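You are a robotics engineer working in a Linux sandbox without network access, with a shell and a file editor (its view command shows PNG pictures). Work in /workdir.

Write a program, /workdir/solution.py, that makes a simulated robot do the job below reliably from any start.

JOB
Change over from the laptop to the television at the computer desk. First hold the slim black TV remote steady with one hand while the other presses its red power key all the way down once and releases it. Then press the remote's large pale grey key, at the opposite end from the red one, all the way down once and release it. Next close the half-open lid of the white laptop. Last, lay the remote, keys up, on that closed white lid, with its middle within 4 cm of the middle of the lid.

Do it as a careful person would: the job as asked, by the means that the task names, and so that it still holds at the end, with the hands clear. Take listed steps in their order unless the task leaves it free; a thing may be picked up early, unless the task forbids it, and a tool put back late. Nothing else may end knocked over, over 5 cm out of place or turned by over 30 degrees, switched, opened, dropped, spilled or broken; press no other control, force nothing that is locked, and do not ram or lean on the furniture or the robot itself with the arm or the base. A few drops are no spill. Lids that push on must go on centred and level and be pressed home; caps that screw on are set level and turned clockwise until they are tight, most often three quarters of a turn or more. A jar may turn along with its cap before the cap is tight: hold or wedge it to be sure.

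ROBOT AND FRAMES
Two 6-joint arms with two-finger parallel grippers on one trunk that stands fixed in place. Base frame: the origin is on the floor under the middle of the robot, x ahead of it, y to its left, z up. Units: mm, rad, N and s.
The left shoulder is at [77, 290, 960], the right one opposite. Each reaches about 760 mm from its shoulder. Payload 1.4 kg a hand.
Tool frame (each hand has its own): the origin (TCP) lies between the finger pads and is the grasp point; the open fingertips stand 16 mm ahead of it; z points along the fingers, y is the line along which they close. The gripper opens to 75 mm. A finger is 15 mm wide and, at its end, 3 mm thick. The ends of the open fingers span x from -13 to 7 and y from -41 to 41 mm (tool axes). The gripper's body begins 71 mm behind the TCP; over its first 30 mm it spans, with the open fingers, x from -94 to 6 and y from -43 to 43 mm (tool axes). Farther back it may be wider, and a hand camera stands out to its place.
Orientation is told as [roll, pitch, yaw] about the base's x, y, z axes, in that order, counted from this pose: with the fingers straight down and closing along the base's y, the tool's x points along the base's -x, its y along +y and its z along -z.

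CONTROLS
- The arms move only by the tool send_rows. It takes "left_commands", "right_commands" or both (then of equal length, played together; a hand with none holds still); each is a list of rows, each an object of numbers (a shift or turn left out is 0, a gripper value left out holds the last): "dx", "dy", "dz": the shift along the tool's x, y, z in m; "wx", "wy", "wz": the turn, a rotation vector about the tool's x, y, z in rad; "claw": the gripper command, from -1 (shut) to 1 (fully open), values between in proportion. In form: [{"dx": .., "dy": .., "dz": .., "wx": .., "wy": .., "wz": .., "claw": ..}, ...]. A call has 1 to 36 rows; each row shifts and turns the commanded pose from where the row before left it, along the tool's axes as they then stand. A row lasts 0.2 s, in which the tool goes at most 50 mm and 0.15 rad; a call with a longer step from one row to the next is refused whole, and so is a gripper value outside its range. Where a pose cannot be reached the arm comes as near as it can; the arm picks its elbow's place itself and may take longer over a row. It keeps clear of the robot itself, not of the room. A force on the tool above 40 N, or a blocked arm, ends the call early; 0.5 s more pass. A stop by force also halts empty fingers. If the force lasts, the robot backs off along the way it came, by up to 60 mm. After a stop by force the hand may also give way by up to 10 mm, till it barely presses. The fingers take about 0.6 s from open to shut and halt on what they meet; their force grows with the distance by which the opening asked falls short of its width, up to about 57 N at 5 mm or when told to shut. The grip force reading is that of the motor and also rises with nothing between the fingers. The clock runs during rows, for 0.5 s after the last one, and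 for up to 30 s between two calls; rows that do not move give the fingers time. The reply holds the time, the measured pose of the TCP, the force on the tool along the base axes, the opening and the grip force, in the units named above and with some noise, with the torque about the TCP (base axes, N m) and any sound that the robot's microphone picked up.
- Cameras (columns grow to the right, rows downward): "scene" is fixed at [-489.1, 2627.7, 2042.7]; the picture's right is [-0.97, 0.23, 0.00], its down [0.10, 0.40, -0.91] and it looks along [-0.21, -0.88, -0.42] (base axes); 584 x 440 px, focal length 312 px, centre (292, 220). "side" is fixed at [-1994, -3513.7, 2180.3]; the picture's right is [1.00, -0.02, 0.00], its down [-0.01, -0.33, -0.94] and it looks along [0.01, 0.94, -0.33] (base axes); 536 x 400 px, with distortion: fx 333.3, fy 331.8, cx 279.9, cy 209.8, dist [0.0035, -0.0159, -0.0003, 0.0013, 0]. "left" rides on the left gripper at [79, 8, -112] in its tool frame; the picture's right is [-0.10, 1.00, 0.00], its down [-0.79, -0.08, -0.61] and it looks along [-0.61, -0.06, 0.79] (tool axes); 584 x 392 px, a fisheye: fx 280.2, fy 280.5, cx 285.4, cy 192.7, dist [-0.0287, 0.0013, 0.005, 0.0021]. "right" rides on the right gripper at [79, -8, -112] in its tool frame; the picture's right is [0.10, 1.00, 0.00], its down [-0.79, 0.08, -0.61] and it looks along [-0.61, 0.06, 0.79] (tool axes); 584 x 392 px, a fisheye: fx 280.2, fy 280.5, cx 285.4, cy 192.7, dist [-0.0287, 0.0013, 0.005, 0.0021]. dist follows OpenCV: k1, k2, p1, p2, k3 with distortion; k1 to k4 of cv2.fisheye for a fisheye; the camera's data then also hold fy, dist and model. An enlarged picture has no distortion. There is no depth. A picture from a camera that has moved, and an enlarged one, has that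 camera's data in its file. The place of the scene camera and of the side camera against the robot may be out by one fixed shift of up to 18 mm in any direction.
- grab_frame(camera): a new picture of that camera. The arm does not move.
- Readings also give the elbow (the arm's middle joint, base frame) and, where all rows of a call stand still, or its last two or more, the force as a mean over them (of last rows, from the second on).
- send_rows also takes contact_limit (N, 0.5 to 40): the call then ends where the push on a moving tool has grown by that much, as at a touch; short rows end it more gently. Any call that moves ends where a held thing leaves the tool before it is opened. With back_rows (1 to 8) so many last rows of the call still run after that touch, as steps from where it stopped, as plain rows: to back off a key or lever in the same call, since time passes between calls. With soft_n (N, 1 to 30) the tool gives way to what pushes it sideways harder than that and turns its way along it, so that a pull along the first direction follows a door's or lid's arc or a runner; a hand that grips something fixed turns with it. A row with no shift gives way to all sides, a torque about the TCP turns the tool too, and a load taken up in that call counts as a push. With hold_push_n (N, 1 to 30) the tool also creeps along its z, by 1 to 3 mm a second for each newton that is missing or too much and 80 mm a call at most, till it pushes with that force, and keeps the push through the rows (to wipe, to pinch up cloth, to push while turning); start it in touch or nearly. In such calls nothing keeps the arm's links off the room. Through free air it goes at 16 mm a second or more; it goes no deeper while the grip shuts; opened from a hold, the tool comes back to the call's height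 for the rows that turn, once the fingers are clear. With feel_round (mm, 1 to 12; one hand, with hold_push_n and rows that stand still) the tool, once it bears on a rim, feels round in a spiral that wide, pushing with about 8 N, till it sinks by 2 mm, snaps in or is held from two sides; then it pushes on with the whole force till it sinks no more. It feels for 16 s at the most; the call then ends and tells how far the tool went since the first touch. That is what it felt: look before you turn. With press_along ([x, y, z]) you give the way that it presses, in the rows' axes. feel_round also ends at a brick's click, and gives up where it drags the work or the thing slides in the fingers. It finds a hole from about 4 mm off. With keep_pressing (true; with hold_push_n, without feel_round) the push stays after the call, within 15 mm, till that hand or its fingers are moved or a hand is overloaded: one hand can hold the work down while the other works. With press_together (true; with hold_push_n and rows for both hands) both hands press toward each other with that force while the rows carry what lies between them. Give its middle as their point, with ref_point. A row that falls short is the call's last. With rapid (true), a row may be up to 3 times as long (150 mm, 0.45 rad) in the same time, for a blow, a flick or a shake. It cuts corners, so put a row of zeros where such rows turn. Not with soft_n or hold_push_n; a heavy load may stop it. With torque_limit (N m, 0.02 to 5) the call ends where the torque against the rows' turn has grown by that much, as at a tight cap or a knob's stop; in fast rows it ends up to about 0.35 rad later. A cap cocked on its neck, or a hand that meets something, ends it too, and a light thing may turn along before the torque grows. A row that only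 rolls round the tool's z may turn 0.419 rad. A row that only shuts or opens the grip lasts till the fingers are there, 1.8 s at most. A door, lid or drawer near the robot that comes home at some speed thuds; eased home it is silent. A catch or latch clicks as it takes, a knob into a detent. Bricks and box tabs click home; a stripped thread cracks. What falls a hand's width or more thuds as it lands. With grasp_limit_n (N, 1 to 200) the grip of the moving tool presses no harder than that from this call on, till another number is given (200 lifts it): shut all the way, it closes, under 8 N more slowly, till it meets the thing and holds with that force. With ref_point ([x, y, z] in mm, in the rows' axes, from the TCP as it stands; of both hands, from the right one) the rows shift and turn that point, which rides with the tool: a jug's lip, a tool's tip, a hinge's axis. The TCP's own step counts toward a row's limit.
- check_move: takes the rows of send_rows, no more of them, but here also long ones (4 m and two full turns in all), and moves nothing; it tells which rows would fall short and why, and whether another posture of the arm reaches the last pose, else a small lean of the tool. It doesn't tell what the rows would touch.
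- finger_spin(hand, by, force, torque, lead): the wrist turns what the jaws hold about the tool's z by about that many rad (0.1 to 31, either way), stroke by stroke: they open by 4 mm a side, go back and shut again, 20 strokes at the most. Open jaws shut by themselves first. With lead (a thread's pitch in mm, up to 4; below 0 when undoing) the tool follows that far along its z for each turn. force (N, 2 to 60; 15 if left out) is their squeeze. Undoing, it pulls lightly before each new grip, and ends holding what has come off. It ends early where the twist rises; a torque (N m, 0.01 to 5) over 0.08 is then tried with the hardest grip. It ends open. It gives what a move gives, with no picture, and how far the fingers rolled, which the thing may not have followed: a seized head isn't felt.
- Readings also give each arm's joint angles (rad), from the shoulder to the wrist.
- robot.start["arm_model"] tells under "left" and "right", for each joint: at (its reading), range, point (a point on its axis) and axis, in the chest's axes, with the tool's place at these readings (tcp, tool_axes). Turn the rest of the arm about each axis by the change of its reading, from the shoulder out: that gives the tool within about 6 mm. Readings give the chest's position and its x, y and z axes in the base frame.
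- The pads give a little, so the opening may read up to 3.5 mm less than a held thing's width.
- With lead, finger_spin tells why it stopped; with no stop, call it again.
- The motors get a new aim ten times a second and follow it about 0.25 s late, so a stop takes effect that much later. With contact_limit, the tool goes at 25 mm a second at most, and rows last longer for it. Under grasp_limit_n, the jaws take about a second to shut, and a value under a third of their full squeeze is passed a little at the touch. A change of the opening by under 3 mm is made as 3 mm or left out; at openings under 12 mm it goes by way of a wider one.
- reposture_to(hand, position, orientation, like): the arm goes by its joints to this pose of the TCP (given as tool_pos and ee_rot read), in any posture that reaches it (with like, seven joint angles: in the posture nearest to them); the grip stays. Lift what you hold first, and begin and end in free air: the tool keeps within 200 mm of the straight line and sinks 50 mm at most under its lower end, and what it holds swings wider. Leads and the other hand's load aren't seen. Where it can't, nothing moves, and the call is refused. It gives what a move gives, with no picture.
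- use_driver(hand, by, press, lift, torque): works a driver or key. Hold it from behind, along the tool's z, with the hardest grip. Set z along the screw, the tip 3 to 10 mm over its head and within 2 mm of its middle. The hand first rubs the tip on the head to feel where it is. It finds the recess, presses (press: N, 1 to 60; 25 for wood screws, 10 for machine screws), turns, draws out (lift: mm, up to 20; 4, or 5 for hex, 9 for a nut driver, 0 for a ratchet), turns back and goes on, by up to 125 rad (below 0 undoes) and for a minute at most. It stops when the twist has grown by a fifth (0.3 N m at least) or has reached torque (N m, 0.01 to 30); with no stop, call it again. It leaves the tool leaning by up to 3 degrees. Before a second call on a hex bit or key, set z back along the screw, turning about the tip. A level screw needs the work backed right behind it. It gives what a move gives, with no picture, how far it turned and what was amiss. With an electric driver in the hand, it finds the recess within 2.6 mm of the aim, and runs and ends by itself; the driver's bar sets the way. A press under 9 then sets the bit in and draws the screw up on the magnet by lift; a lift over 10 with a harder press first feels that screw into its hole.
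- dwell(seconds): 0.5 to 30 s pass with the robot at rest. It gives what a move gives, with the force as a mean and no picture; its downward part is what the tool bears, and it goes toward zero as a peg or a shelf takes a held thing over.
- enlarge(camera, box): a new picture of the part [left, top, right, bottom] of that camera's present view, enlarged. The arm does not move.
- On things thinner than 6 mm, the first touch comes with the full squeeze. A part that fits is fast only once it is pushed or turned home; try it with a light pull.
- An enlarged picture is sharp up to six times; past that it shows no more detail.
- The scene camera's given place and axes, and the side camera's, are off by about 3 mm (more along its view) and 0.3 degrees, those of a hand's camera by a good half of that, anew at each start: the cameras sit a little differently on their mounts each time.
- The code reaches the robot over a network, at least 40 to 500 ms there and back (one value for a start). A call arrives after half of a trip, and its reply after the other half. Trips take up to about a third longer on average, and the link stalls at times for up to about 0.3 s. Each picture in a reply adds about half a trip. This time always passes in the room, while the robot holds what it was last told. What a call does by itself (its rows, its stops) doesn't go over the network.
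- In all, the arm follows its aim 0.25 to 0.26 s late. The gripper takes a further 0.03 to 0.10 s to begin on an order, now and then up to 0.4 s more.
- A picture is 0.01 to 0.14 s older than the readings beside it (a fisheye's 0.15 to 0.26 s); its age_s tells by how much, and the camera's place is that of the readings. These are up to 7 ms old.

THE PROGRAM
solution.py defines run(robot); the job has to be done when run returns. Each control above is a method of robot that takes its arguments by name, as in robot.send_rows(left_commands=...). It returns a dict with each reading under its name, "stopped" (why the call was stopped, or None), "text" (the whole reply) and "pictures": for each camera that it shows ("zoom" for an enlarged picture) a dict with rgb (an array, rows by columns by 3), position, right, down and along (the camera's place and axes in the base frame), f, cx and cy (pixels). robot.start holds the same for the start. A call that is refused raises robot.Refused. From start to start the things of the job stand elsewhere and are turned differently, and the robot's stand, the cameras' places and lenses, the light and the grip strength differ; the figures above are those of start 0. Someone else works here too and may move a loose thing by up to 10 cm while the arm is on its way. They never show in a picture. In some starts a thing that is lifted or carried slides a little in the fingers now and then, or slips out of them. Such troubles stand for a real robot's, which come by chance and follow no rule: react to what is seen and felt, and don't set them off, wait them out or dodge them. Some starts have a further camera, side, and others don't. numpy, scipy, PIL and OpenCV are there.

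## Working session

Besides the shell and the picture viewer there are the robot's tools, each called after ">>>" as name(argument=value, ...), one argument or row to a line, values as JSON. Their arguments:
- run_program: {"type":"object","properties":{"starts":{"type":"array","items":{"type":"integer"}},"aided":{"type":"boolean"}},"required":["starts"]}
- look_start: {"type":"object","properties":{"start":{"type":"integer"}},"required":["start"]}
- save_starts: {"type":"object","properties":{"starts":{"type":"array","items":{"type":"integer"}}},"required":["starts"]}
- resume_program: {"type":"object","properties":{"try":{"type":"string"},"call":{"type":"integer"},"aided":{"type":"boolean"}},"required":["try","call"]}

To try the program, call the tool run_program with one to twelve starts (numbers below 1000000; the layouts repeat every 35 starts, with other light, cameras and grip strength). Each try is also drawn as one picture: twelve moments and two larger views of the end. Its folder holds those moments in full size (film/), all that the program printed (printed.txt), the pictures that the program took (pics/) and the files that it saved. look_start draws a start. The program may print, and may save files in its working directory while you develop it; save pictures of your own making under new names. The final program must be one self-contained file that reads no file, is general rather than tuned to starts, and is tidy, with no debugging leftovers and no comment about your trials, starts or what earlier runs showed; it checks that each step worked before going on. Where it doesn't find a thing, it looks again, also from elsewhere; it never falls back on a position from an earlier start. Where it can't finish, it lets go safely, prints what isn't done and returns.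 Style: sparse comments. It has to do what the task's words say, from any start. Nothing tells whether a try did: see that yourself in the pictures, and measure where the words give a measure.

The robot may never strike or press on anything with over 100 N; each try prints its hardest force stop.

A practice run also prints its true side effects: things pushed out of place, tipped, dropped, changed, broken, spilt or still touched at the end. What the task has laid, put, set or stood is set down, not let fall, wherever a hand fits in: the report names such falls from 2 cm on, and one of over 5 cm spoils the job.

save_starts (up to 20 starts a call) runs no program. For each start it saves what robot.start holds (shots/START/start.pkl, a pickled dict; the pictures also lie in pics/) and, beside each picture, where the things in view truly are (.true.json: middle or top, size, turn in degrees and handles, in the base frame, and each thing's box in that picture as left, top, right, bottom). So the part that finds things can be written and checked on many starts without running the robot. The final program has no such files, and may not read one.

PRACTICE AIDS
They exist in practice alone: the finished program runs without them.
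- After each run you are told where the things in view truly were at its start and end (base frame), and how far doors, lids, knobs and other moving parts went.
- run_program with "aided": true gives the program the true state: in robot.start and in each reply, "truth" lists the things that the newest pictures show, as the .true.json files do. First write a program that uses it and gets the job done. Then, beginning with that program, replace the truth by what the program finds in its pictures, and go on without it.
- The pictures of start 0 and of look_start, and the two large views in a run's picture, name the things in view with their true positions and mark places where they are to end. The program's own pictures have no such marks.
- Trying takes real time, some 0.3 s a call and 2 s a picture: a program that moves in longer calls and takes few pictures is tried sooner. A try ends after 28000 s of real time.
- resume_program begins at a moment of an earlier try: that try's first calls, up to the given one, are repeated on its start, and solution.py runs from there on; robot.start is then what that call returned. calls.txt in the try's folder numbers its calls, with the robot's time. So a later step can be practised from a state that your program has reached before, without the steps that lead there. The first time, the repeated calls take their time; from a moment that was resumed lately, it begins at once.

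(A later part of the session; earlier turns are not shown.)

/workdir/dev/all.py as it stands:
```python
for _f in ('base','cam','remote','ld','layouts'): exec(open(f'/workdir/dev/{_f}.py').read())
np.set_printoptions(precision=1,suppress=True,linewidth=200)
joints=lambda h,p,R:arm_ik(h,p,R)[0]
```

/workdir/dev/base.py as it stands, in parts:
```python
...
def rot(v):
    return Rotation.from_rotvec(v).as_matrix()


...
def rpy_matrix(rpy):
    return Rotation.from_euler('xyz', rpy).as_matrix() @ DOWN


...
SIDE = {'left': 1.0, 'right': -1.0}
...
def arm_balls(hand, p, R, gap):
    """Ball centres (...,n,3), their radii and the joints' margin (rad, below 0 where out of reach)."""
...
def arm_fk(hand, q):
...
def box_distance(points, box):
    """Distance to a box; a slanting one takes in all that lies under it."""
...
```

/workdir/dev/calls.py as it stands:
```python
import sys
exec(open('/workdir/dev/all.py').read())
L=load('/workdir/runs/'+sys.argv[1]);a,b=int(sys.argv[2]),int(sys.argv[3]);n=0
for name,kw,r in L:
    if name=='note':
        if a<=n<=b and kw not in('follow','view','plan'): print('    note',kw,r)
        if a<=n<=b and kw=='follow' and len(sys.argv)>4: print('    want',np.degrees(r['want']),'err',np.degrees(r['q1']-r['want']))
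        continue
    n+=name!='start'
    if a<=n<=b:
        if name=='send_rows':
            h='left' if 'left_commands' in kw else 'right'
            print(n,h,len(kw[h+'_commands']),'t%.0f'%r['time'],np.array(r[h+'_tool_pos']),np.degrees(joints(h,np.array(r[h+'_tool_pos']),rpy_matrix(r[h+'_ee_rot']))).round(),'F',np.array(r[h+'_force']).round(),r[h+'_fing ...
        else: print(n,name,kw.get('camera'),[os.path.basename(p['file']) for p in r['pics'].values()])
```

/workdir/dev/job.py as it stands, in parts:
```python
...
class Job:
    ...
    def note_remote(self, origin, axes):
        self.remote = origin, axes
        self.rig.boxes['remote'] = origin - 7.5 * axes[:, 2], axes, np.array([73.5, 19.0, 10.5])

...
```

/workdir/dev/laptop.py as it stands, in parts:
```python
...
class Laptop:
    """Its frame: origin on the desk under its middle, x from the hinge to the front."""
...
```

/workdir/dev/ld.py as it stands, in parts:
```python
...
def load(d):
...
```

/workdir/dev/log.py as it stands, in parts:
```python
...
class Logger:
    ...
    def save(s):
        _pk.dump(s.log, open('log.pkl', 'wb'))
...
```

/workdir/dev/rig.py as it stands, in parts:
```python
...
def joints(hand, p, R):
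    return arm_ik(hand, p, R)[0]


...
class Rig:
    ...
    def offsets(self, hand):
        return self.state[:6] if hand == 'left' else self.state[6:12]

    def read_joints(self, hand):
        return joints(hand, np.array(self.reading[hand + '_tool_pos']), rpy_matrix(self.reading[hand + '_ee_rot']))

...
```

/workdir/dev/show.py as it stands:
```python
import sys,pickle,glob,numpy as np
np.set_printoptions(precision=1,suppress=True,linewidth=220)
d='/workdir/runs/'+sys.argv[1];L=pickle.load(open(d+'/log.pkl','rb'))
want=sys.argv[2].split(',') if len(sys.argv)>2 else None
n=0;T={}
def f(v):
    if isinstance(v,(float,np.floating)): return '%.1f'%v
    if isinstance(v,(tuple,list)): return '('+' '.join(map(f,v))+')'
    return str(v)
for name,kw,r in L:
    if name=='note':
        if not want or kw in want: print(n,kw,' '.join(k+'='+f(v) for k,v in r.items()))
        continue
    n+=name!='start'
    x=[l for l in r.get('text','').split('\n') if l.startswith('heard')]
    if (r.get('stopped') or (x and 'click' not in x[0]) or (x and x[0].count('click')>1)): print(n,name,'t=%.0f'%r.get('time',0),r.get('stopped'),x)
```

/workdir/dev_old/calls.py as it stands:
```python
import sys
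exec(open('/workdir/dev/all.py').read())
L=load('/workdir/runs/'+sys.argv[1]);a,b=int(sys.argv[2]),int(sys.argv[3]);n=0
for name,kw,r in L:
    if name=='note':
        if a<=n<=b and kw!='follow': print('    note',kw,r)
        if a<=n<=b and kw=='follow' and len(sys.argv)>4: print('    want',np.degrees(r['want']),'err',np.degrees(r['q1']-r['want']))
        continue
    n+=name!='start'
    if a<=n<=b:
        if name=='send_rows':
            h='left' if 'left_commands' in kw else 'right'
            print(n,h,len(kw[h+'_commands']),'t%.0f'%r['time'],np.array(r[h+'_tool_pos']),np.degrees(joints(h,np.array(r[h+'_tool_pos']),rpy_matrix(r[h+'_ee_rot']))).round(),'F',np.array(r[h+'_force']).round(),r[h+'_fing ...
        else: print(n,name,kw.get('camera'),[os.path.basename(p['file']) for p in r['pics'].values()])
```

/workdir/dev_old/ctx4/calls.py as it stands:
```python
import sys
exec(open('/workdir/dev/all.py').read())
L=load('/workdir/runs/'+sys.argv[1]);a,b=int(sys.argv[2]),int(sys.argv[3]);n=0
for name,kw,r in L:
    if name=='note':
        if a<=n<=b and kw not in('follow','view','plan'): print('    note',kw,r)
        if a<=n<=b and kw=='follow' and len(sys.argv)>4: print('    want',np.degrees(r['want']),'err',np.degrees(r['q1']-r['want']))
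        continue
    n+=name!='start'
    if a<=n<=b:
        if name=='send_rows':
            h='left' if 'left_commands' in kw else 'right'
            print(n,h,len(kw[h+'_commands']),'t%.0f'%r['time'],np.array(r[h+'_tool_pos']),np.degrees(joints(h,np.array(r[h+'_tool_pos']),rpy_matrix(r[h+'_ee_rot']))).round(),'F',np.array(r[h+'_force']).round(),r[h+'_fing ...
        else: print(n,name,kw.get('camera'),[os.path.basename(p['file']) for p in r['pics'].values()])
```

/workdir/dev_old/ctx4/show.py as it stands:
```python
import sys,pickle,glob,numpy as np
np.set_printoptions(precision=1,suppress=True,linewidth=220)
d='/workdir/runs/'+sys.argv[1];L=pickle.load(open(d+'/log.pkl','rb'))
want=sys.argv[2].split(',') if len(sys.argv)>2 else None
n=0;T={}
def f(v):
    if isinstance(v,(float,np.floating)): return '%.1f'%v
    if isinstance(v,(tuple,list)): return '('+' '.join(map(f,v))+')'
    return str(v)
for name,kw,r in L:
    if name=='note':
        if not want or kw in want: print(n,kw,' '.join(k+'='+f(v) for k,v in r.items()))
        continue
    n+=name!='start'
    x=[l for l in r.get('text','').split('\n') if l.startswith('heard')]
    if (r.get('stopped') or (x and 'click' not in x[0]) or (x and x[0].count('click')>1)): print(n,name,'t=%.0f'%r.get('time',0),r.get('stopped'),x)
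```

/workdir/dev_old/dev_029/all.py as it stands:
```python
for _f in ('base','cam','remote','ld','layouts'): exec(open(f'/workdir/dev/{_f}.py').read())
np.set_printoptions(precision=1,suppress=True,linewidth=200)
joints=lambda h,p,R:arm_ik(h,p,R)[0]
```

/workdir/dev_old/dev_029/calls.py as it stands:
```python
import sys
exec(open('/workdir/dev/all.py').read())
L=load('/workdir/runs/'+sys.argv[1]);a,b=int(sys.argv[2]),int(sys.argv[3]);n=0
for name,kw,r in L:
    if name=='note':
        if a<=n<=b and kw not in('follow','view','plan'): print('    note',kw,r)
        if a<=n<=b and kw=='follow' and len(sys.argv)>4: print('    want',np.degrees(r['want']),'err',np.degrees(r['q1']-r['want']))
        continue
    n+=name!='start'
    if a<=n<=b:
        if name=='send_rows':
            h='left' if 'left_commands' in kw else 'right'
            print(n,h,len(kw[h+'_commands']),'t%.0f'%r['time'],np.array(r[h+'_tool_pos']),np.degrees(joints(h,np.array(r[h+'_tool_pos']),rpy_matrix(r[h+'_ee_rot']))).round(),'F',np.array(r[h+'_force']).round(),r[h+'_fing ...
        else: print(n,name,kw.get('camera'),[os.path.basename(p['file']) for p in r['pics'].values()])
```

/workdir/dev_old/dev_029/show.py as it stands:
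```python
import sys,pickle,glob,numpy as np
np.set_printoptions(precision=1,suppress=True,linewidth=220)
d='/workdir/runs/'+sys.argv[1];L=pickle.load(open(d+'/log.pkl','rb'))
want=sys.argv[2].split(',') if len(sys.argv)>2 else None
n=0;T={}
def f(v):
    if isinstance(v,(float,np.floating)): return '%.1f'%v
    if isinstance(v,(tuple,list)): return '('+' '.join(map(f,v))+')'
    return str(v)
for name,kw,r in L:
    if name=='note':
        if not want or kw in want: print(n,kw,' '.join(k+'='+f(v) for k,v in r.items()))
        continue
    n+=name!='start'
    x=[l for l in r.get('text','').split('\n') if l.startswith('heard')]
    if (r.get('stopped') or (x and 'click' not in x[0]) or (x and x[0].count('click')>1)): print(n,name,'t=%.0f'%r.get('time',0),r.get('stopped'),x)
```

```bash
cd /workdir; python3 dev/rep.py 030 | cut -c1-420; python3 dev/show.py 030_start91 shape,lid,moved,lidleg | cut -c1-200; cat dev/audit.py
```

```text
030_start121 Pr10 [39 STOP stopped in row 5 (right hand): the held ] Pr10 Pl01 key30@8/201 (-1 -1 -3) x1 ? key46@8/312 (-1 0 -4) x1 lidl mv126/59% ? off313 layr off10 | m43 b79 l44 a28 
030_start81 Pr10 Pr10 Pl01 ? key34@8/388 (-1 -1 -0) x1 key43@8/414 (0 -0 -1) x1 lidl mv2/90% off338 layr off6 | m47 b48 l20 a32 
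030_start83 ? ? ? Pr10 Pl01 key30@8/410 (0 -0 -2) x1 key36@8/352 (1 -0 -2) x1 lidl mv4/87% off309 layr off5 | m28 b47 l28 a16 
030_start85 Pr10 Pl01 ? key30@8/489 (0 -1 -2) x1 key44@8/454 x0 key41@8/496 (1 0 -2) x1 lidl mv6/90% off311 layr ? ? ? ? ? off15 | m27 b78 l21 a26 
030_start87 Pr10 Pl01 ? key36@8/431 (-1 0 1) x1 key47@8/456 (0 0 1) x1 lidl mv7/60% off428 layl ? ? ? ? ? ? ? off6 | m42 b109 l80 a42 
030_start88 Pr10 Pl01 ? key31@17/505 (-0 0 1) x2 key35@8/464 (0 2 -1) x1 lidl mv11/90% [116 thud] off264 layr off8 | m35 b61 l10 a31 46r:lid11(row0/4,b11) 58l:lid10(row3/6,b12) 83l:lid10(row0/4,b12) The red key bounced: it clicked 2 times.
030_start89 Pr10 Pr10 Pl01 ? key34@7/392 (-0 0 -1) x1 key37@8/403 (0 -2 -2) x1 lidl mv5/63% off326 layl off3 | m23 b33 l24 a35 
030_start90 Pr10 Pl01 ? key32@8/254 (1 0 -0) x1 key46@8/363 (-1 1 -0) x1 lidl mv13/69% off303 layr off6 | m55 b60 l23 a27 
030_start91 Pr10 Pl01 ? key30@8/421 (1 1 3) x1 key47@8/396 (1 1 2) x1 lidl mv6/65% off369 layr off6 | m23 b51 l-1 a25 86l:lid0(row3/37,b28) 
030_start92 ? ? ? Pr10 Pl01 ? key30@8/240 (-0 -1 -0) x1 ? key46@8/341 (0 1 -3) x1 lidl mv45/49% ? off282 layl off5 | m26 b34 l32 a27 
030_start93 Pr10 Pl01 ? key31@8/379 (-1 -1 -3) x1 key39@8/418 (-0 -1 -3) x1 lidl mv5/68% off306 layl off3 | m50 b63 l26 a34 
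030_start94 Pr10 Pl01 ? key32@8/400 (-1 1 1) x1 key47@8/437 (0 0 1) x1 lidl mv1/62% off329 layl ? ? off3 | m49 b81 l33 a32 
16 shape name=mat pose=[ 611.4 -246.8   -0.1] share=69.5
20 shape name=laptop pose=[509.6  98.7   2.8   0.8] share=76.1
105 shape name=laptop pose=[529.   95.3   2.8   0.8] share=80.1
105 lid hand=left worth=17.4 u=0 r=165
108 moved far=6.1 share=65.1
110 lidleg height=10.6 at=[-1.  -3.1 10.6] f=(0.9 0.9 2.4)
111 lidleg height=-1.4 at=[ 0.2 -3.2 -1.4] f=(-0.9 0.9 2.8)
112 lidleg height=-2.0 at=[ 0.2 -3.1 -2. ] f=(-5.0 2.8 10.8)
118 shape name=laptop pose=[528.3  94.2   2.8   0. ] share=89.1
155 shape name=laptop pose=[529.5  96.8   2.8   0. ] share=88.5
"""Least room of the commanded paths to the true lid, mouse, bottle and other arm. usage: audit.py RUN [limit]"""
import sys
exec(open('/workdir/dev/all.py').read());exec(open('/workdir/dev/laptop.py').read())
def audit(run,limit=12):
    s=int(run.split('start')[1]);L=pickle.load(open(f'/workdir/runs/{run}/log.pkl','rb'));T=truth(s);c,a=desk(s)
    l=T['white laptop'];f=np.array(l['centre'])-T['white laptop lid']['pivot'];lap=Laptop(*l['centre'][:2],math.atan2(f[1],f[0]),0.78)
    B={'mouse':upright_box(np.r_[to_base(s,[9,-62]),760],(30,50,18),a),'bottle':upright_box(np.r_[to_base(s,[117,46]),874],(36,36,132),a),'lid':lap.lid_box()}
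    state=[r['state'] for n,k,r in L if k=='view'][-1];off={'left':state[:6],'right':state[6:12]}
    last=L[0][2];rd=lambda r,h:(np.array(r[h+'_tool_pos']),rpy_matrix(r[h+'_ee_rot']));aim={h:rd(last,h) for h in SIDE};n=0;out=[];low={}
    for name,kw,r in L[1:]:
        if name=='note':
            if kw=='lid': B.pop('lid',None)
            continue
        n+=1
        if name!='send_rows': continue
        h='left' if 'left_commands' in kw else 'right';o='left' if h=='right' else 'right';p,R=aim[h];Q=[]
        for w in kw[h+'_commands']:
            p=p+R@np.array([w.get(k,0) for k in('dx','dy','dz')])*1000;R=R@rot(np.array([w.get(k,0) for k in('wx','wy','wz')]));Q.append(joints(h,p,R))
        aim[h]=(p,R)
        if r['stopped']: aim[h]=rd(r,h);Q=[]
        Q=np.array(Q+[joints(h,*rd(r,h))])+off[h]
        C,rad,_=arm_balls(h,*arm_fk(h,Q),r[h+'_finger_gap']);C2,r2,_=arm_balls(o,*arm_fk(o,joints(o,*rd(r,o))+off[o]),r[o+'_finger_gap'])
        D={k:(box_distance(C,b)-rad) for k,b in B.items()};D['arm']=(cdist(C.reshape(-1,3),C2)-r2).min(-1).reshape(C.shape[:2])-rad
        for k,d in D.items():
            low[k]=min(low.get(k,999),round(d.min()))
            if d.min()<limit: out.append('%d%s:%s%d(row%d/%d,b%d)'%(n,h[0],k,d.min(),d.min(1).argmin(),len(d),d.min(0).argmin()))
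    return low,out
if __name__=='__main__':
    for run in sys.argv[1:]:
        low,out=audit(run);print(run,low,*out[:14])
```

View /workdir/runs/030_start91/film.png

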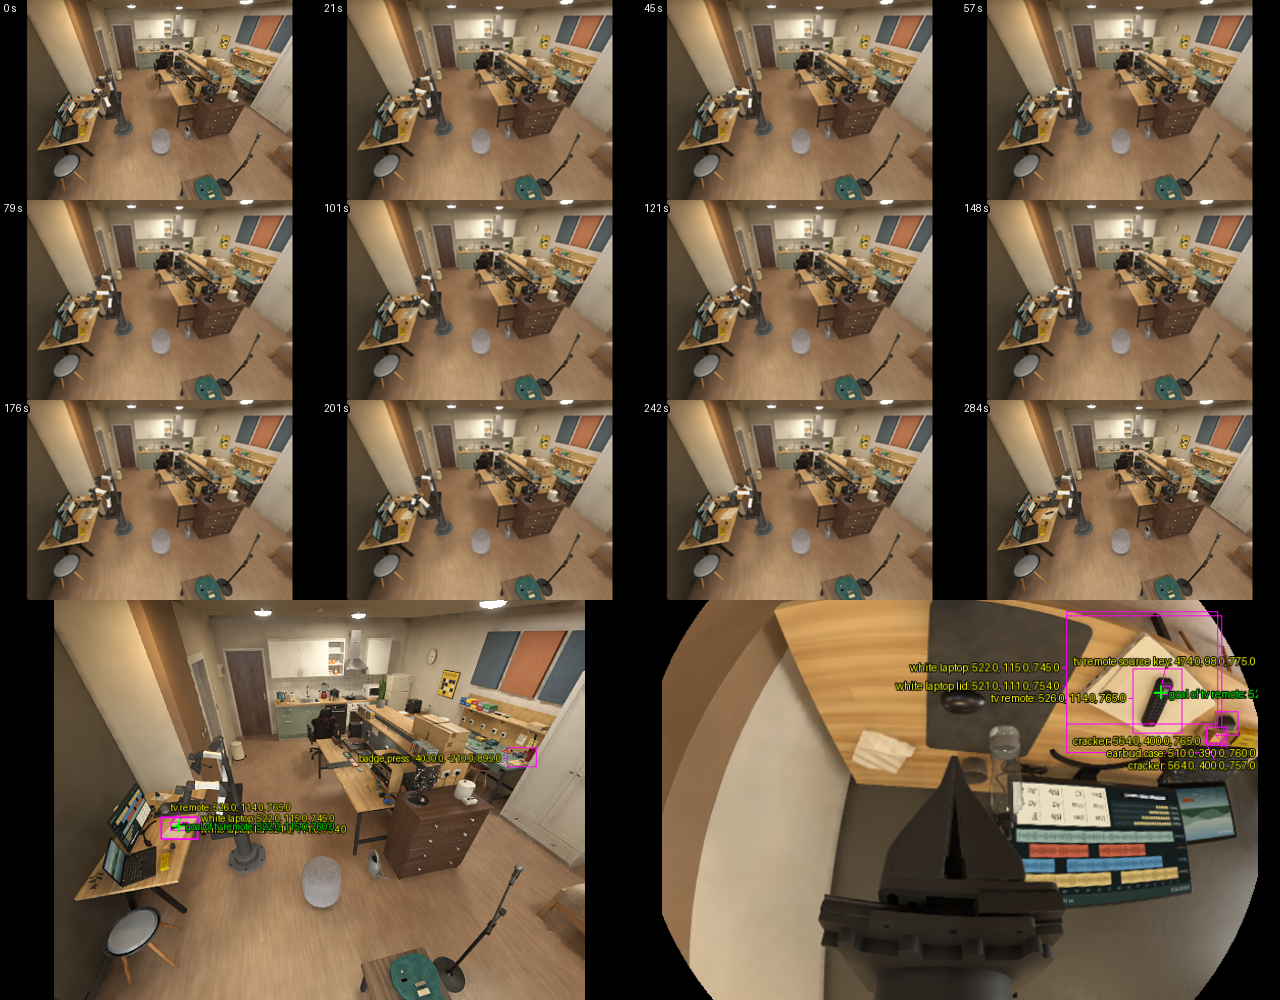

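```bash
cd /workdir && python3 dev/calls.py 030_start91 82 90 | cut -c1-200; cat > tmp/r91.py <<'EOF'
import pickle,sys
for _f in ('base','cam','remote','laptop','outline','rig','job','layouts'): exec(open(f'/workdir/dev/{_f}.py').read())
np.set_printoptions(precision=1,suppress=True,linewidth=200)
L=pickle.load(open('/workdir/runs/030_start91/log.pkl','rb'))
st=pickle.load(open('/workdir/shots/21/start.pkl','rb'))
class R:
    start=st
    def note(s,*a,**k): pass
job=Job(R());rig=job.rig;n=0
rd=lambda r,h:(np.array(r[h+'_tool_pos']),rpy_matrix(r[h+'_ee_rot']))
aim={h:rd(L[0][2],h) for h in SIDE}
for name,kw,r in L[1:]:
    if name=='note':
        if kw=='boxes': rig.boxes=dict(r['boxes']);job.mat=r['mat']
        if kw=='view':
            rig.state=r['state']
            if n<90: print(n,r['hand'],np.degrees(r['state'][:12]),r['state'][12:14]) if n%4==0 or n<22 else 0
        if kw=='shape' and r['name']=='laptop': job.laptop=Laptop(*r['pose']);print(n,r['pose'][:2],np.degrees(r['pose'][2:]))
        if kw=='spot' and r['pose']: job.note_remote(*r['pose'])
        continue
    n+=1
    if name=='send_rows':
        h='left' if 'left_commands' in kw else 'right';p,Rm=aim[h];Q=[]
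        for w in kw[h+'_commands']:
            p=p+Rm@np.array([w.get(k,0) for k in('dx','dy','dz')])*1000;Rm=Rm@rot(np.array([w.get(k,0) for k in('wx','wy','wz')]));Q.append(joints(h,p,Rm))
        aim[h]=(p,Rm)
        if n in(85,86):
            Q=np.array([rig.read_joints(h)]+Q)+rig.offsets(h);P,A=arm_fk(h,Q);C,rad,_=arm_balls(h,P,A,60.)
            D=box_distance(C,rig.boxes['lid'])-rad
            for i in range(min(len(Q),14)): print(n,i,P[i],np.degrees(Q[i]),D[i].min().round(),D[i].argmin(),C[i,D[i].argmin()])
        rig.reading=r
EOF
python3 tmp/r91.py
```

```text
82 right 22 t129 [ 321.5 -319.1 1101.5] [ -4. -16.  93.  71.   0.  -4.] F [2. 1. 2.] 0.0  
83 left 3 t130 [ 461.4 -194.9  758.3] [-48.  79.  32.  32. -14.  14.] F [ 1. -0.  0.] 60.4  
84 left 4 t131 [ 464.6 -198.7  799. ] [-48.  81.  20.  42. -14.  14.] F [ 2. -2. -2.] 60.4  
85 enlarge right ['103_zoom.png']
    note spot {'hand': 'right', 'pose': (array([ 468.3, -269.9,  760.2]), array([[-0.4, -0.9, -0. ],
       [ 0.9, -0.4, -0. ],
       [ 0. , -0. ,  1. ]]))}
86 left 36 t140 [ 371.4  293.7 1100.7] [ 0. -2. 80. 74. -3.  1.] F [ 3. -1.  4.] 60.4  
87 left 10 t142 [ 285.6  328.8 1102.5] [  8. -17.  91.  80.  -1.  -2.] F [2. 1. 2.] 60.4  
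    note press {'room': np.float64(47.00425308493993), 'cost': np.float64(0.6823430203222272), 'tilt': np.float64(8.000000000000027), 'reach': np.float64(396.128389005036)}
88 right 22 t148 [ 461.7 -197.5  820.8] [ 22.  40.  89.  45.  -7. -46.] F [-4. -2.  0.] 0.0  
89 enlarge right ['109_zoom.png']
    note spot {'hand': 'right', 'pose': (array([ 464.3, -267.6,  758.9]), array([[-0.4, -0.9, -0. ],
       [ 0.9, -0.4,  0. ],
       [-0. , -0. ,  1. ]]))}
90 right 4 t149 [ 454.2 -194.7  797.1] [ 22.  41.  92.  41.  -8. -45.] F [2. 1. 1.] 0.0  
2 left [0. 0. 0. 0. 0. 0. 0. 0. 0. 0. 0. 0.] [0. 0.]
3 left [0. 0. 0. 0. 0. 0. 0. 0. 0. 0. 0. 0.] [0. 0.]
5 right [-0.  -0.3 -0.4 -1.8  2.3 -0.   0.   0.   0.   0.   0.   0. ] [ 564.9 -167. ]
6 right [-0.  -0.3 -0.4 -1.8  2.3 -0.   0.   0.   0.   0.   0.   0. ] [ 564.9 -167. ]
9 left [-1.4 -0.2 -0.4 -1.9  2.1  0.8  0.2  0.3  0.5  2.9  0.5  4.2] [ 548.  -185.3]
10 left [-1.4 -0.2 -0.4 -1.9  2.1  0.8  0.2  0.3  0.5  2.9  0.5  4.2] [ 548.  -185.3]
11 right [-1.9 -0.4 -0.4 -1.8  1.9 -0.   0.2  0.4  0.5  2.8  0.5  3.8] [ 547.3 -184.5]
12 right [-1.9 -0.4 -0.4 -1.8  1.9 -0.   0.2  0.4  0.5  2.8  0.5  3.8] [ 547.3 -184.5]
15 left [-2.5 -0.6 -0.3 -1.5  1.8 -0.1 -1.3 -0.1  0.5  3.7  0.1  2.6] [ 540. -188.]
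16 right [-2.5 -0.6 -0.3 -1.5  1.8 -0.1 -1.3 -0.1  0.5  3.7  0.1  2.6] [ 540. -188.]
19 left [-2.5 -0.6 -0.3 -1.5  1.8 -0.1 -1.3 -0.1  0.5  3.7  0.1  2.6] [ 540. -188.]
20 right [-2.5 -0.6 -0.3 -1.5  1.8 -0.1 -1.3 -0.1  0.5  3.7  0.1  2.6] [ 540. -188.]
20 [509.6  98.7] [159.8  45.5]
68 right [-2.9  0.8 -0.8 -2.5  1.7  0.7 -2.9 -0.1  0.1  4.4 -0.1  2.2] [ 465.  -268.8]
86 0 [ 449.9 -223.2  799.9] [-51.2  81.5  19.5  39.5 -12.1  14.5] 36.0 28 [409.6 -89.2 840.1]
86 1 [ 464.1 -210.   824.1] [-49.7  82.   13.   45.4 -11.2  13.8] 23.0 28 [417.5 -78.1 864.6]
86 2 [ 474.6 -197.4  836.6] [-48.3  80.5  13.   47.2 -10.9  13.4] 10.0 28 [423.9 -67.4 877.8]
86 3 [ 484.4 -184.5  849. ] [-46.9  79.   13.   48.9 -10.6  13.1] -1.0 28 [429.8 -56.3 891. ]
86 4 [ 493.6 -171.1  861.3] [-45.6  76.1  16.   49.1 -10.3  12.8] -2.0 28 [435.1 -44.8 904.1]
86 5 [ 501.6 -156.8  873.4] [-44.2  72.4  20.5  48.6 -10.   12.5] 6.0 28 [439.4 -32.6 916.9]
86 6 [ 508.8 -142.1  885.3] [-42.9  69.5  23.4  48.8  -9.7  12.1] 15.0 28 [442.9 -20.1 929.6]
86 7 [ 515.2 -127.   897. ] [-41.5  66.8  26.   49.2  -9.4  11.8] 26.0 28 [445.7  -7.3 942.1]
86 8 [ 520.9 -111.6  908.6] [-40.1  64.2  28.3  49.8  -9.1  11.5] 36.0 28 [447.9   5.7 954.4]
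86 9 [525.7 -95.9 919.9] [-38.8  61.7  30.4  50.4  -8.8  11.2] 48.0 28 [449.2  18.8 966.5]
86 10 [529.7 -80.  931.1] [-37.4  59.2  32.5  51.1  -8.5  10.8] 59.0 28 [449.9  32.1 978.4]
86 11 [532.9 -63.9 942. ] [-36.   56.7  34.6  51.7  -8.3  10.5] 70.0 28 [449.8  45.5 990.1]
86 12 [535.3 -47.7 952.7] [-34.7  54.2  36.6  52.5  -8.   10.2] 82.0 28 [ 449.    58.9 1001.5]
86 13 [536.9 -31.3 963.1] [-33.3  51.8  38.5  53.2  -7.7   9.9] 93.0 28 [ 447.5   72.4 1012.6]
105 [529.   95.3] [159.9  47.6]
118 [528.3  94.2] [159.9   0. ]
155 [529.5  96.8] [160.   0.]
```

```bash
cd /workdir && python3 dev/calls.py 030_start88 58 84 | cut -c1-220 | grep -v '^  *\[' ; for r in 030_start85; do python3 dev/show.py $r press,down,down+,up | cut -c1-120; done
```

```text
58 left 5 t96 [ 505.2 -152.1  771.7] [-45.  69.  52.  17.  -4.   5.] F [ 0. -1.  1.] 60.0  
59 left 3 t98 [ 504.3 -152.5  770.2] [-45.  69.  52.  17.  -5.   5.] F [ 4. -3.  3.] 39.5  
60 enlarge left ['072_zoom.png']
    note spot {'hand': 'left', 'pose': None}
61 right 3 t100 [ 301.5 -330.1 1100.9] [ -8. -17.  93.  75.   2.  -2.] F [0. 0. 1.] 0.0  
    note press {'room': np.float64(31.19238133673052), 'cost': np.float64(11.034625177631572), 'tilt': np.float64(17.999999999999986), 'reach': np.float64(505.12556384357384)}
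62 right 31 t106 [ 565.4 -213.5  824.3] [ 4. 64. 43. 62. 16.  5.] F [-9. -0. -1.] 0.0  
63 enlarge right ['077_zoom.png']
    note spot {'hand': 'right', 'pose': (array([ 531.2, -166. ,  758. ]), array([[-0.7, -0.8, -0. ],
64 right 4 t108 [ 573.  -212.6  800.1] [ 4. 68. 41. 60. 16.  4.] F [-0. -1.  1.] 0.0  
65 enlarge right ['079_zoom.png']
    note spot {'hand': 'right', 'pose': (array([ 530.4, -166.1,  758.8]), array([[-0.7, -0.8, -0. ],
66 right 3 t110 [ 569.4 -214.1  786.5] [ 4. 69. 43. 59. 16.  4.] F [-7. -1.  1.] 0.0  
67 right 2 t111 [ 576.7 -213.7  792.1] [ 4. 69. 41. 59. 16.  4.] F [-7.  0.  1.] 0.0  
68 right 2 t112 [ 567.6 -214.4  782.4] [ 4. 69. 43. 58. 16.  4.] F [ 8.  1. -2.] 0.0  
69 right 3 t113 [ 575.8 -214.1  795.7] [ 4. 68. 41. 59. 16.  4.] F [12.  0. -1.] 0.0  
    note down {'at': array([-2.1, -1.9, 18.2]), 'clicks': 0}
70 right 2 t114 [ 573.9 -214.2  791.9] [ 4. 68. 42. 59. 16.  4.] F [6. 1. 0.] 0.0  
    note down {'at': array([-0.9, -0.4, 14.5]), 'clicks': 0}
71 right 2 t115 [ 573.4 -213.7  789.8] [ 4. 68. 42. 58. 16.  4.] F [ 7. -0.  1.] 0.0  
    note down {'at': array([-0.2, -0.3, 12.4]), 'clicks': 0}
72 right 2 t116 [ 572.7 -213.8  787.3] [ 4. 69. 43. 58. 16.  4.] F [ 7.  0. -2.] 0.0  
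    note down {'at': array([0.2, 0.3, 9.9]), 'clicks': 0}
73 right 2 t117 [ 572.7 -214.2  787.2] [ 4. 69. 43. 58. 16.  4.] F [ 2.  0. -0.] 0.0  
    note down {'at': array([-0.1,  0.6,  9.8]), 'clicks': 0}
74 right 2 t118 [ 573.5 -213.6  787.8] [ 4. 68. 43. 58. 16.  4.] F [-5.  0. -0.] 0.0  
    note down {'at': array([-0.2, -0.4, 10.4]), 'clicks': 0}
75 right 2 t119 [ 575.5 -213.8  787.9] [ 4. 69. 42. 57. 16.  4.] F [2. 0. 0.] 0.0  
    note down {'at': array([-1.7, -1.8, 10.4]), 'clicks': 0}
76 right 2 t120 [ 573.2 -213.7  781.7] [ 4. 68. 44. 56. 16.  4.] F [-2.  1.  1.] 0.0  
    note down {'at': array([-0.1, -0.1,  4.3]), 'clicks': 0}
77 right 2 t121 [ 573.4 -214.   781.2] [ 4. 68. 44. 56. 16.  4.] F [8. 1. 1.] 0.0  
    note down {'at': array([-0.4, -0. ,  3.8]), 'clicks': 0}
78 right 2 t122 [ 573.1 -213.7  780.9] [ 4. 68. 45. 56. 16.  4.] F [8. 2. 1.] 0.0  ['heard: click']
    note down {'at': array([-0. ,  0. ,  3.5]), 'clicks': 1}
79 right 9 t124 [ 573.  -214.3  778.8] [ 4. 68. 46. 55. 16.  4.] F [6. 1. 4.] 0.0  ['heard: click']
    note down+ {'at': array([-0.4,  0.5,  1.4]), 'clicks': 2}
80 right 5 t126 [ 570.2 -213.6  801.6] [ 4. 67. 42. 60. 16.  4.] F [-2.  0. -2.] 0.0  
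81 right 3 t127 [ 570.7 -213.8  834.1] [ 4. 66. 36. 67. 16.  4.] F [-4. -0. -2.] 0.0  
    note up {'clicks': 2}
82 right 34 t134 [ 303.8 -328.7 1100.3] [ -8. -16.  92.  76.   2.  -2.] F [1. 0. 2.] 0.0  
83 left 3 t136 [ 505.  -153.   770.3] [-45.  69.  52.  17.  -5.   5.] F [1. 0. 1.] 60.5  
84 left 6 t138 [ 503.4 -151.9  837. ] [-45.  63.  48.  27.  -5.   5.] F [-1.  3. -3.] 60.5  
61 press room=30.4 cost=7.1 tilt=8.0 reach=489.8
67 down at=[ 0.7  0.7 12.1] clicks=0
68 down at=[ 0.2 -0.1 11.7] clicks=0
69 down at=[0.3 0.1 9.3] clicks=0
70 down at=[0.6 0.9 6.3] clicks=0
71 down at=[0.6 0.5 4.8] clicks=0
72 down at=[0.8 0.9 2.5] clicks=0
73 down at=[ 0.  -0.6  2.1] clicks=0
74 down at=[ 0.  -1.2  0.4] clicks=0
75 down at=[-0.  -1.1  0. ] clicks=0
76 down at=[-0.1 -1.1 -0.7] clicks=0
77 down at=[-0.  -1.1 -1.2] clicks=1
78 down+ at=[ 0.3 -0.7 -2.4] clicks=1
80 up clicks=1
86 press room=44.3 cost=4.5 tilt=8.0 reach=454.2
91 up clicks=1
92 press room=42.0 cost=7.5 tilt=8.0 reach=496.1
97 down at=[-0.5 -0.1 14.1] clicks=1
98 down at=[-0.3  0.  11.8] clicks=1
99 down at=[-0.2 -0.1  9.9] clicks=1
100 down at=[ 0.  -0.9  7.2] clicks=1
101 down at=[ 0.1 -1.3  6.7] clicks=1
102 down at=[0.5 0.1 3.8] clicks=1
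103 down at=[-0.1 -0.3  2.6] clicks=1
104 down at=[0.2 0.1 0.5] clicks=1
105 down at=[0.3 0.2 0.3] clicks=1
106 down at=[ 0.1 -0.  -0.9] clicks=2
107 down+ at=[ 0.5  0.3 -2.2] clicks=2
109 up clicks=2
```

```bash
cd /workdir && ls runs/030_start88/film runs/030_start88 | head -40; python3 - <<'EOF'
from PIL import Image
import glob
ims=[]
for d in sorted(glob.glob('/workdir/runs/030_start*')):
    f=sorted(glob.glob(d+'/film/*'))
    im=Image.open(d+'/film.png').crop((40,600,600,1000)).resize((420,300));ims.append(im)
W=Image.new('RGB',(420*4,300*3))
for i,im in enumerate(ims): W.paste(im,(420*(i%4),300*(i//4)))
W.save('/workdir/tmp/m.png');print([d[-3:] for d in sorted(glob.glob('/workdir/runs/030_start*'))])
EOF
```

```text
runs/030_start88:
calls.txt
film
film.png
log.pkl
pics
printed.txt
solution.py

runs/030_start88/film:
00_0s.png
01_19s.png
02_42s.png
03_54s.png
04_87s.png
05_106s.png
06_127s.png
07_154s.png
08_182s.png
09_205s.png
10_244s.png
11_290s.png
['121', 't81', 't83', 't85', 't87', 't88', 't89', 't90', 't91', 't92', 't93', 't94']
```

View /workdir/tmp/m.png

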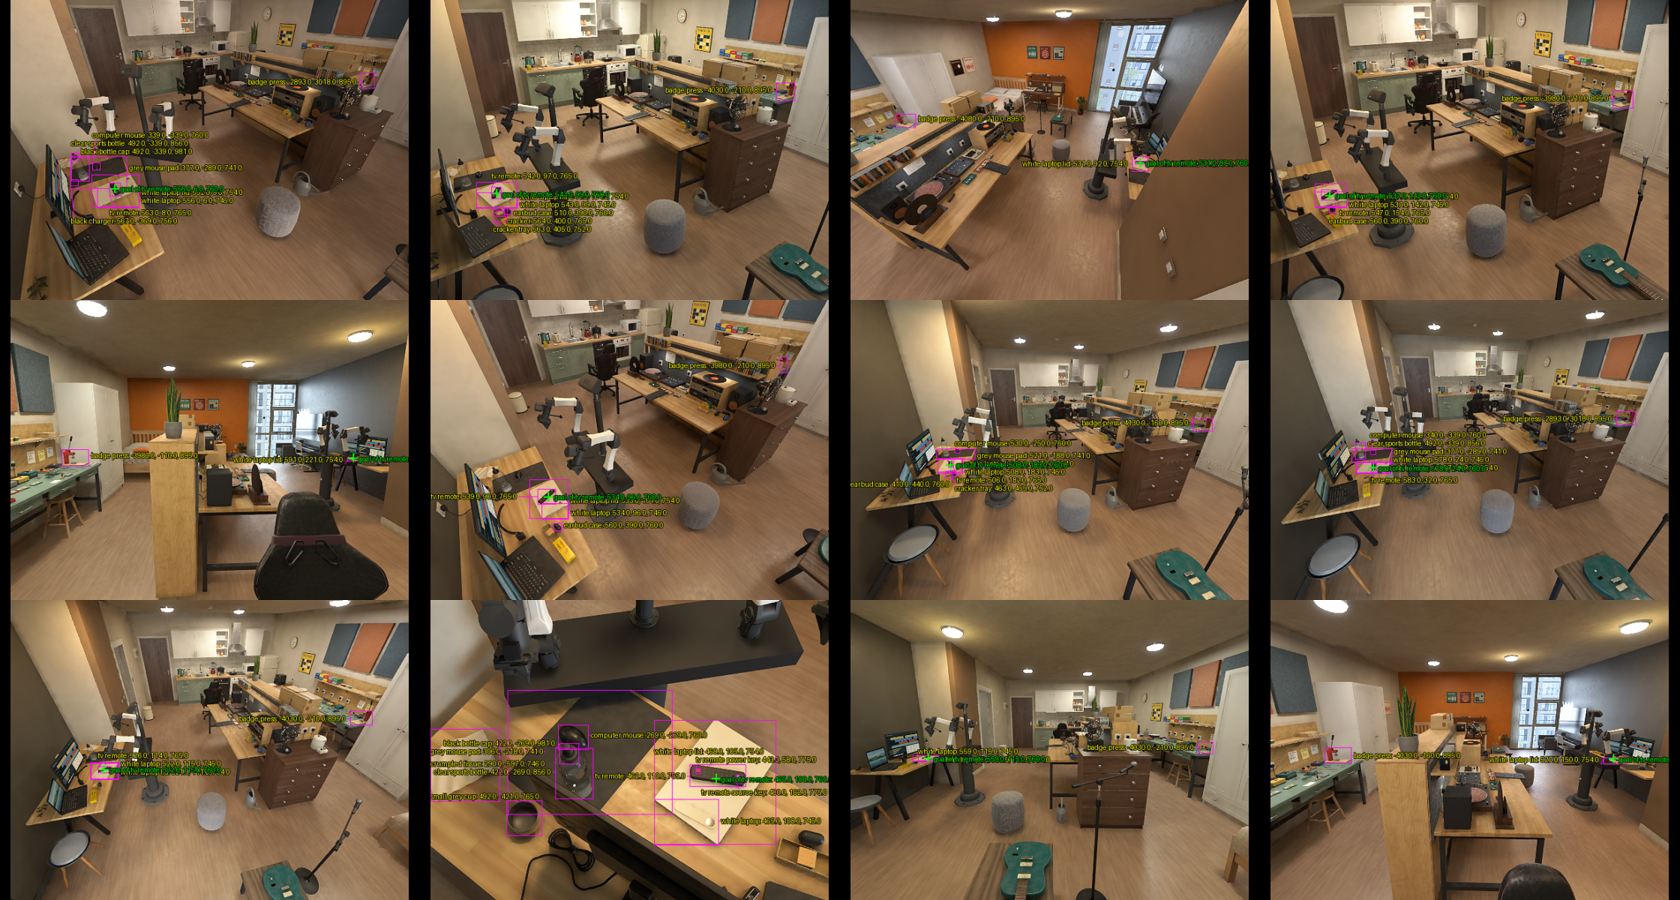

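```bash
cd /workdir && grep -l "hold_push\|contact_limit" dev/e*.py dev_old/*.py 2>/dev/null; grep -n "hold_push\|contact_limit" dev/e*.py | cut -c1-220; cat dev/e16.py; python3 -c "import mujoco" ; ls -la --time-style=full-iso runs | awk '{print $7,$9}' | cut -c1-8,19- | tail -48 | head -30
```

```text
dev/e5.py
dev_old/e5.py
dev/e5.py:45:                rig.send(h,[{}]*12,hold_push_n=f,press_along=[float(x) for x in R.T@[0,0,-1]],keep_pressing=True);rep(f)


def _press(self, hand, key):
    if key is GREY_KEY: return True
    rig, (origin, axes) = self.rig, self.remote
    if rig.gap(hand) > 4: rig.fingers(hand, 0)
    p, R, room, cost = self.press_poses(hand, key, partner=True)
    room = np.minimum(room, rig.clearance(hand, p + 45 * UP, R, 0.0))
    i = np.argmax(np.minimum(room, 38) - cost)
    R0 = R[i]; R = turned(-heading(axes)) @ R[i]
    pose = key - R @ (TIP + np.clip(-30 * R[2], -1, 1) * (5, 1, 0)), R
    if not self.close_in(hand, pose, (45, 23, 13), 0.0): return False
    depth = lambda: rig.robot.T.get('tv remote power key', {}).get('now')
    TV = self.mat[0] + turned(heading(self.mat[1]) + 0.052) @ (300, 2200, 573); cam = None
    for c in ('scene', 'side'):
        if c in rig.robot.start['pictures']:
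            v = View(rig.robot.start['pictures'][c]); uv = v.project(TV)
            if (v.place - TV) @ self.mat[1][:, 1] < -1500 and (TV - v.place) @ v.axes[:, 2] > 0 and 25 < uv[0] < v.rgb.shape[1] - 25 and 25 < uv[1] < v.rgb.shape[0] - 25: cam = c, uv.astype(int).tolist()
    def tv():
        if not cam: return None
        u, v = cam[1]
        im = np.asarray(rig.robot.enlarge(camera=cam[0], box=[u - 24, v - 24, u + 24, v + 24])['pictures']['zoom']['rgb'])
        return cv2.resize(im, (16, 16), interpolation=cv2.INTER_AREA).astype(float)[3:13, 3:13]
    first = tv(); state = 0
    out = {}; lean = np.r_[R0[:2, 2], 0]; fw = unit(lean); sd = np.cross(UP, fw)
    print('tilt%d' % np.degrees(np.arccos(-R0[2, 2])), 'low', R0[2, :2].round(2), cam)
    for rep in range(REPS):
        if rep % 3 == 0: self.see_remote(hand)
        for prof in RNG.permutation(list(PROFILES)):
            stop, step, ramp = PROFILES[prof]
            target = self.remote[0] + turned(heading(self.remote[1])) @ pose[0]
            rig.glide(hand, target + (20 + RNG.uniform(0, 2)) * UP, R0, step=9.0)
            rig.glide(hand, target + (10 + RNG.uniform(0, 2)) * UP, R0, step=9.0)
            before = rig.clicks
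            for k in range(46):
                off = rig.pose(hand)[0] - target
                if rig.clicks > before or off[2] < stop: break
                rig.nudge(hand, (np.r_[-0.4 * off[:2], -2.0], 0) if off[2] > 3 else (np.r_[-step[0] * off[:2], -step[1]], step[2]))
            c0 = rig.clicks; a0 = rig.pose(hand)[0] - target; d0 = depth()
            rig.nudge(hand, *[(0, f) for f in ramp], pace=34.0)
            c1 = rig.clicks; d1 = depth(); a1 = rig.pose(hand)[0] - target
            rig.nudge(hand, (4 * UP, -4), (25 * UP, 4 - sum(ramp)), pace=15.0)
            n = rig.clicks - before; state ^= n > 0; tag = 0
            if n > 1 and cam:
                now = int(np.abs(tv() - first).mean() > 6); tag = 1 + (now != state); state = now
            out.setdefault(prof, []).append((c0 - before, c1 - c0, rig.clicks - c1, d1, a1 @ fw, a1 @ sd, a1[2], a0[2], tag, k, d0))
    for k, v in sorted(out.items()):
        v = np.array(v, float)
        print(k, *['%d%d%d%s:%s,%s(%.0f,%.0f)' % (*w[:3], ' oT'[int(w[8])].strip(), w[10], w[3], w[4], w[5]) for w in v if w[:3].sum() != 1 or w[3] != 2], '| end', v[:, 4:7].mean(0).round(1), v[:, 4:6].std(0).round(1), 'z0 %.1f d0 %.1f early %d steps %d' % (v[:, 7].mean(), v[:, 10].mean(), (v[:, 0] > 0).sum(), v[:, 9].mean()))
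    rig.rise(hand, 30)
    return True
Job.press = _press
def _none(self): pass
Job.close_lid = Job.lay_remote = Job.press_grey = _none
REPS = 26
PROFILES = dict(A=(-12, (0, 2, 0), (.5,) * 8), B=(-12, (.3, 1.3, .11), (.5,) * 8), C=(-12, (.3, 2.4, .3), (.5,) * 8))
def _red(self):
    self.hold_remote(); self.release('right'); self.find_remote()
    self.press('right', RED_KEY)
    print('reach', np.linalg.norm(self.rig.tip('right')[:2] - (60, -300)).round())
Job.press_red = _red
04:48:19 020_start49
05:31:32 021_start44
06:13:37 022_start36
06:31:28 022_start41
06:34:55 022_start44
06:11:50 022_start49
07:19:35 023_start12
07:16:08 023_start13
07:06:37 023_start27
07:07:32 023_start36
07:18:40 023_start41
07:06:12 023_start8
07:35:04 024_start41
08:21:13 025_start12
08:14:08 025_start13
08:19:50 025_start41
11:06:28 026_start12
10:22:42 026_start13
10:29:37 026_start50
13:19:32 027_start12
12:59:05 027_start41
12:54:25 027_start50
13:52:54 028_start70
13:53:53 028_start72
13:55:25 028_start76
13:51:52 028_start78
13:55:21 028_start79
13:54:03 028_start84
14:23:55 029_start71
14:25:16 029_start73
```

```bash
cd /workdir && python3 -c "import mujoco; print(mujoco.__version__)" 2>&1 | tail -1; which gcc g++ cc; python3 -c "import numba" 2>&1 | tail -1; sed -n 25,47p dev/e5.py; cat runs/027_start12/printed.txt runs/027_start41/printed.txt runs/026_start12/printed.txt runs/026_start13/printed.txt| cut -c1-330; tail -3 dev/e15.py
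```

```text
3.10.0
ModuleNotFoundError: No module named 'numba'
    for key,mode in((GREY_KEY,0),(RED_KEY,1)):
        R=tool_axes(0.2,0.2,0.0 if mode else 0.8);tip=np.array([-1,0,6.])
        o,A=rig.remote_pose()
        rig.travel(h,o+A@key+[0,0,70]-R@tip,R)
        for up in (40,15):
            s=rig.see_remote(h);st(h,s);o,A,_=s
            print('miss',rig.move(h,o+A@key+[0,0,up]-R@tip,R,1.5))
        s=rig.see_remote(h);st(h,s);o,A,_=s
        def rep(tag):
            p,Rn=rig.pose(h);r=rig.reading
            print(tag,'tip',(p+Rn@tip-o)@A-key,'F',r[h+'_force'],keys(),r['stopped'],[l for l in r['text'].split('\n') if not l.startswith(('left','right','chest','time','head'))])
        rep('hover')
        if mode==0:
            for up in (8,4,2,0,-2,-4):
                rig.follow(h,rig.line(h,o+A@key+[0,0,up]-R@tip,R));rep(up)
            for k in range(8):
                rig.send(h,[dict(zip(('dx','dy','dz'),map(float,R.T@[0,0,-0.004]))),{}]);rep('push')
        else:
            rig.follow(h,rig.line(h,o+A@key+[0,0,6]-R@tip,R));rep(6)
            for f in (3,6,10):
                rig.send(h,[{}]*12,hold_push_n=f,press_along=[float(x) for x in R.T@[0,0,-1]],keep_pressing=True);rep(f)
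        v=rig.zoom(h,o+A@key+40*np.array([(1,0,0),(-1,0,0),(0,1,0),(0,-1,0)]))
        rig.send(h,[dict(zip(('dx','dy','dz'),map(float,R.T@[0,0,0.015])))]*5+[{}]);rep('up');rig.slack[h]=np.zeros(6)
tilt8 low [ 0.07 -0.12] ('side', [444, 169])
A 101T:2.0,2.0(-2,-1) | end [-0.7  1.2 -6.6] [0.8 1.3] z0 -4.7 d0 1.7 early 26 steps 11
B 110T:-0.0,2.0(-1,2) 110T:0.0,2.0(-1,1) 120o:1.2,2.0(-2,1) 110T:-0.0,2.0(-1,1) 110T:0.5,2.0(-1,1) | end [-1.1  0.6 -6.3] [0.5 0.7] z0 -4.1 d0 1.4 early 26 steps 10
C 110o:0.1,2.0(-1,1) 110o:0.0,2.0(-2,-0) | end [-1.4  0.4 -6.5] [0.6 0.9] z0 -4.6 d0 1.6 early 26 steps 8
reach 501.0
tilt8 low [-0.07 -0.12] ('side', [470, 132])
A | end [-0.2 -0.4 -2.7] [0.4 0.9] z0 -1.9 d0 1.6 early 26 steps 8
B | end [-0.5 -0.9 -2.7] [0.3 0.7] z0 -1.8 d0 1.6 early 26 steps 7
C | end [-0.5 -0.7 -2.8] [0.4 1. ] z0 -2.0 d0 1.7 early 26 steps 6
reach 412.0
tilt37 low [-0.    0.62] ('side', [445, 169])
A 000:-0.0,-0.0(2,2) 000:-0.0,-0.0(2,-1) 000:-0.0,-0.0(2,0) 200T:1.4,2.0(-0,-1) 110o:1.2,2.0(-0,-1) 120T:1.0,2.0(-0,-0) 200T:2.0,2.0(0,-1) 110T:2.0,2.0(-0,-0) 101T:2.0,2.0(1,-0) | end [-0.  -0.2 -8.1] [1.2 0.8] z0 -6.3 d0 1.4 early 21 steps 14
B 011o:-0.0,2.0(-3,-0) 020T:-0.0,0.2(-6,-1) 000:-0.0,0.2(-3,-2) 000:-0.0,-0.0(-8,-2) 000:-0.0,-0.0(-8,-2) 020T:-0.0,2.0(-4,-0) 021T:-0.0,2.0(-6,-1) 030o:-0.0,-0.0(-8,-1) 020T:-0.0,2.0(-4,-1) 020o:-0.0,2.0(-3,-1) 020T:-0.0,2.0(-4,-2) | end [-4.7 -1.3 -8.6] [1.5 0.7] z0 -2.7 d0 0.0 early 0 steps 10
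C 000:-0.0,0.1(-0,-3) 000:-0.0,-0.0(-7,-2) 000:-0.0,-0.0(-19,-4) 020o:-0.0,2.0(-3,-1) 020o:-0.0,2.0(-4,-1) | end [-4.1 -1.3 -8.9] [3.3 1. ] z0 -2.6 d0 0.1 early 0 steps 9
D 000:-0.0,-0.0(2,-0) 000:-0.0,-0.0(2,0) 000:-0.0,-0.0(2,0) 101T:1.7,2.0(-0,-1) 110o:1.9,2.0(-1,1) 110o:1.2,2.0(-1,-1) 110T:1.0,2.0(-1,1) 110o:0.7,2.0(-1,-1) | end [-0.1 -0.1 -8.3] [0.9 0.5] z0 -6.4 d0 1.4 early 21 steps 23
tilt20 low [-0.   -0.34] ('side', [473, 143])
A 200o:1.4,2.0(-1,1) | end [-0.8  0.7 -6.4] [0.7 0.5] z0 -4.6 d0 1.6 early 24 steps 10
B 021o:0.1,2.0(-4,2) 011T:-0.0,2.0(-1,1) 011T:-0.0,2.0(-2,1) | end [-2.2  1.3 -6.7] [0.9 0.5] z0 -2.5 d0 0.1 early 0 steps 8
C 020T:0.2,2.0(-3,2) | end [-1.7  1.3 -6.6] [0.8 0.5] z0 -2.4 d0 0.2 early 1 steps 8
D 110T:1.7,2.0(-0,0) 110T:0.0,2.0(-1,-0) | end [-0.7  0.6 -6.3] [0.5 0.4] z0 -4.3 d0 1.5 early 24 steps 16
Job.close_lid = Job.lay_remote = Job.press_grey = _none
REPS = 24
PROFILES = dict(A=(-12, 1, (.1, .2, .3, .45, .6, .75, .8, .8)), B=(-1.5, 1, (.2, .4, .6, .8, 1, 1, 1, 1)), C=(-1.5, 1, (.3,) * 20), D=(-12, .5, (.1, .2, .3, .45, .6, .75, .8, .8)))which: no gcc in (/usr/local/sbin:/usr/local/bin:/usr/sbin:/usr/bin:/sbin:/bin)
which: no g++ in (/usr/local/sbin:/usr/local/bin:/usr/sbin:/usr/bin:/sbin:/bin)
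which: no cc in (/usr/local/sbin:/usr/local/bin:/usr/sbin:/usr/bin:/sbin:/bin)
```

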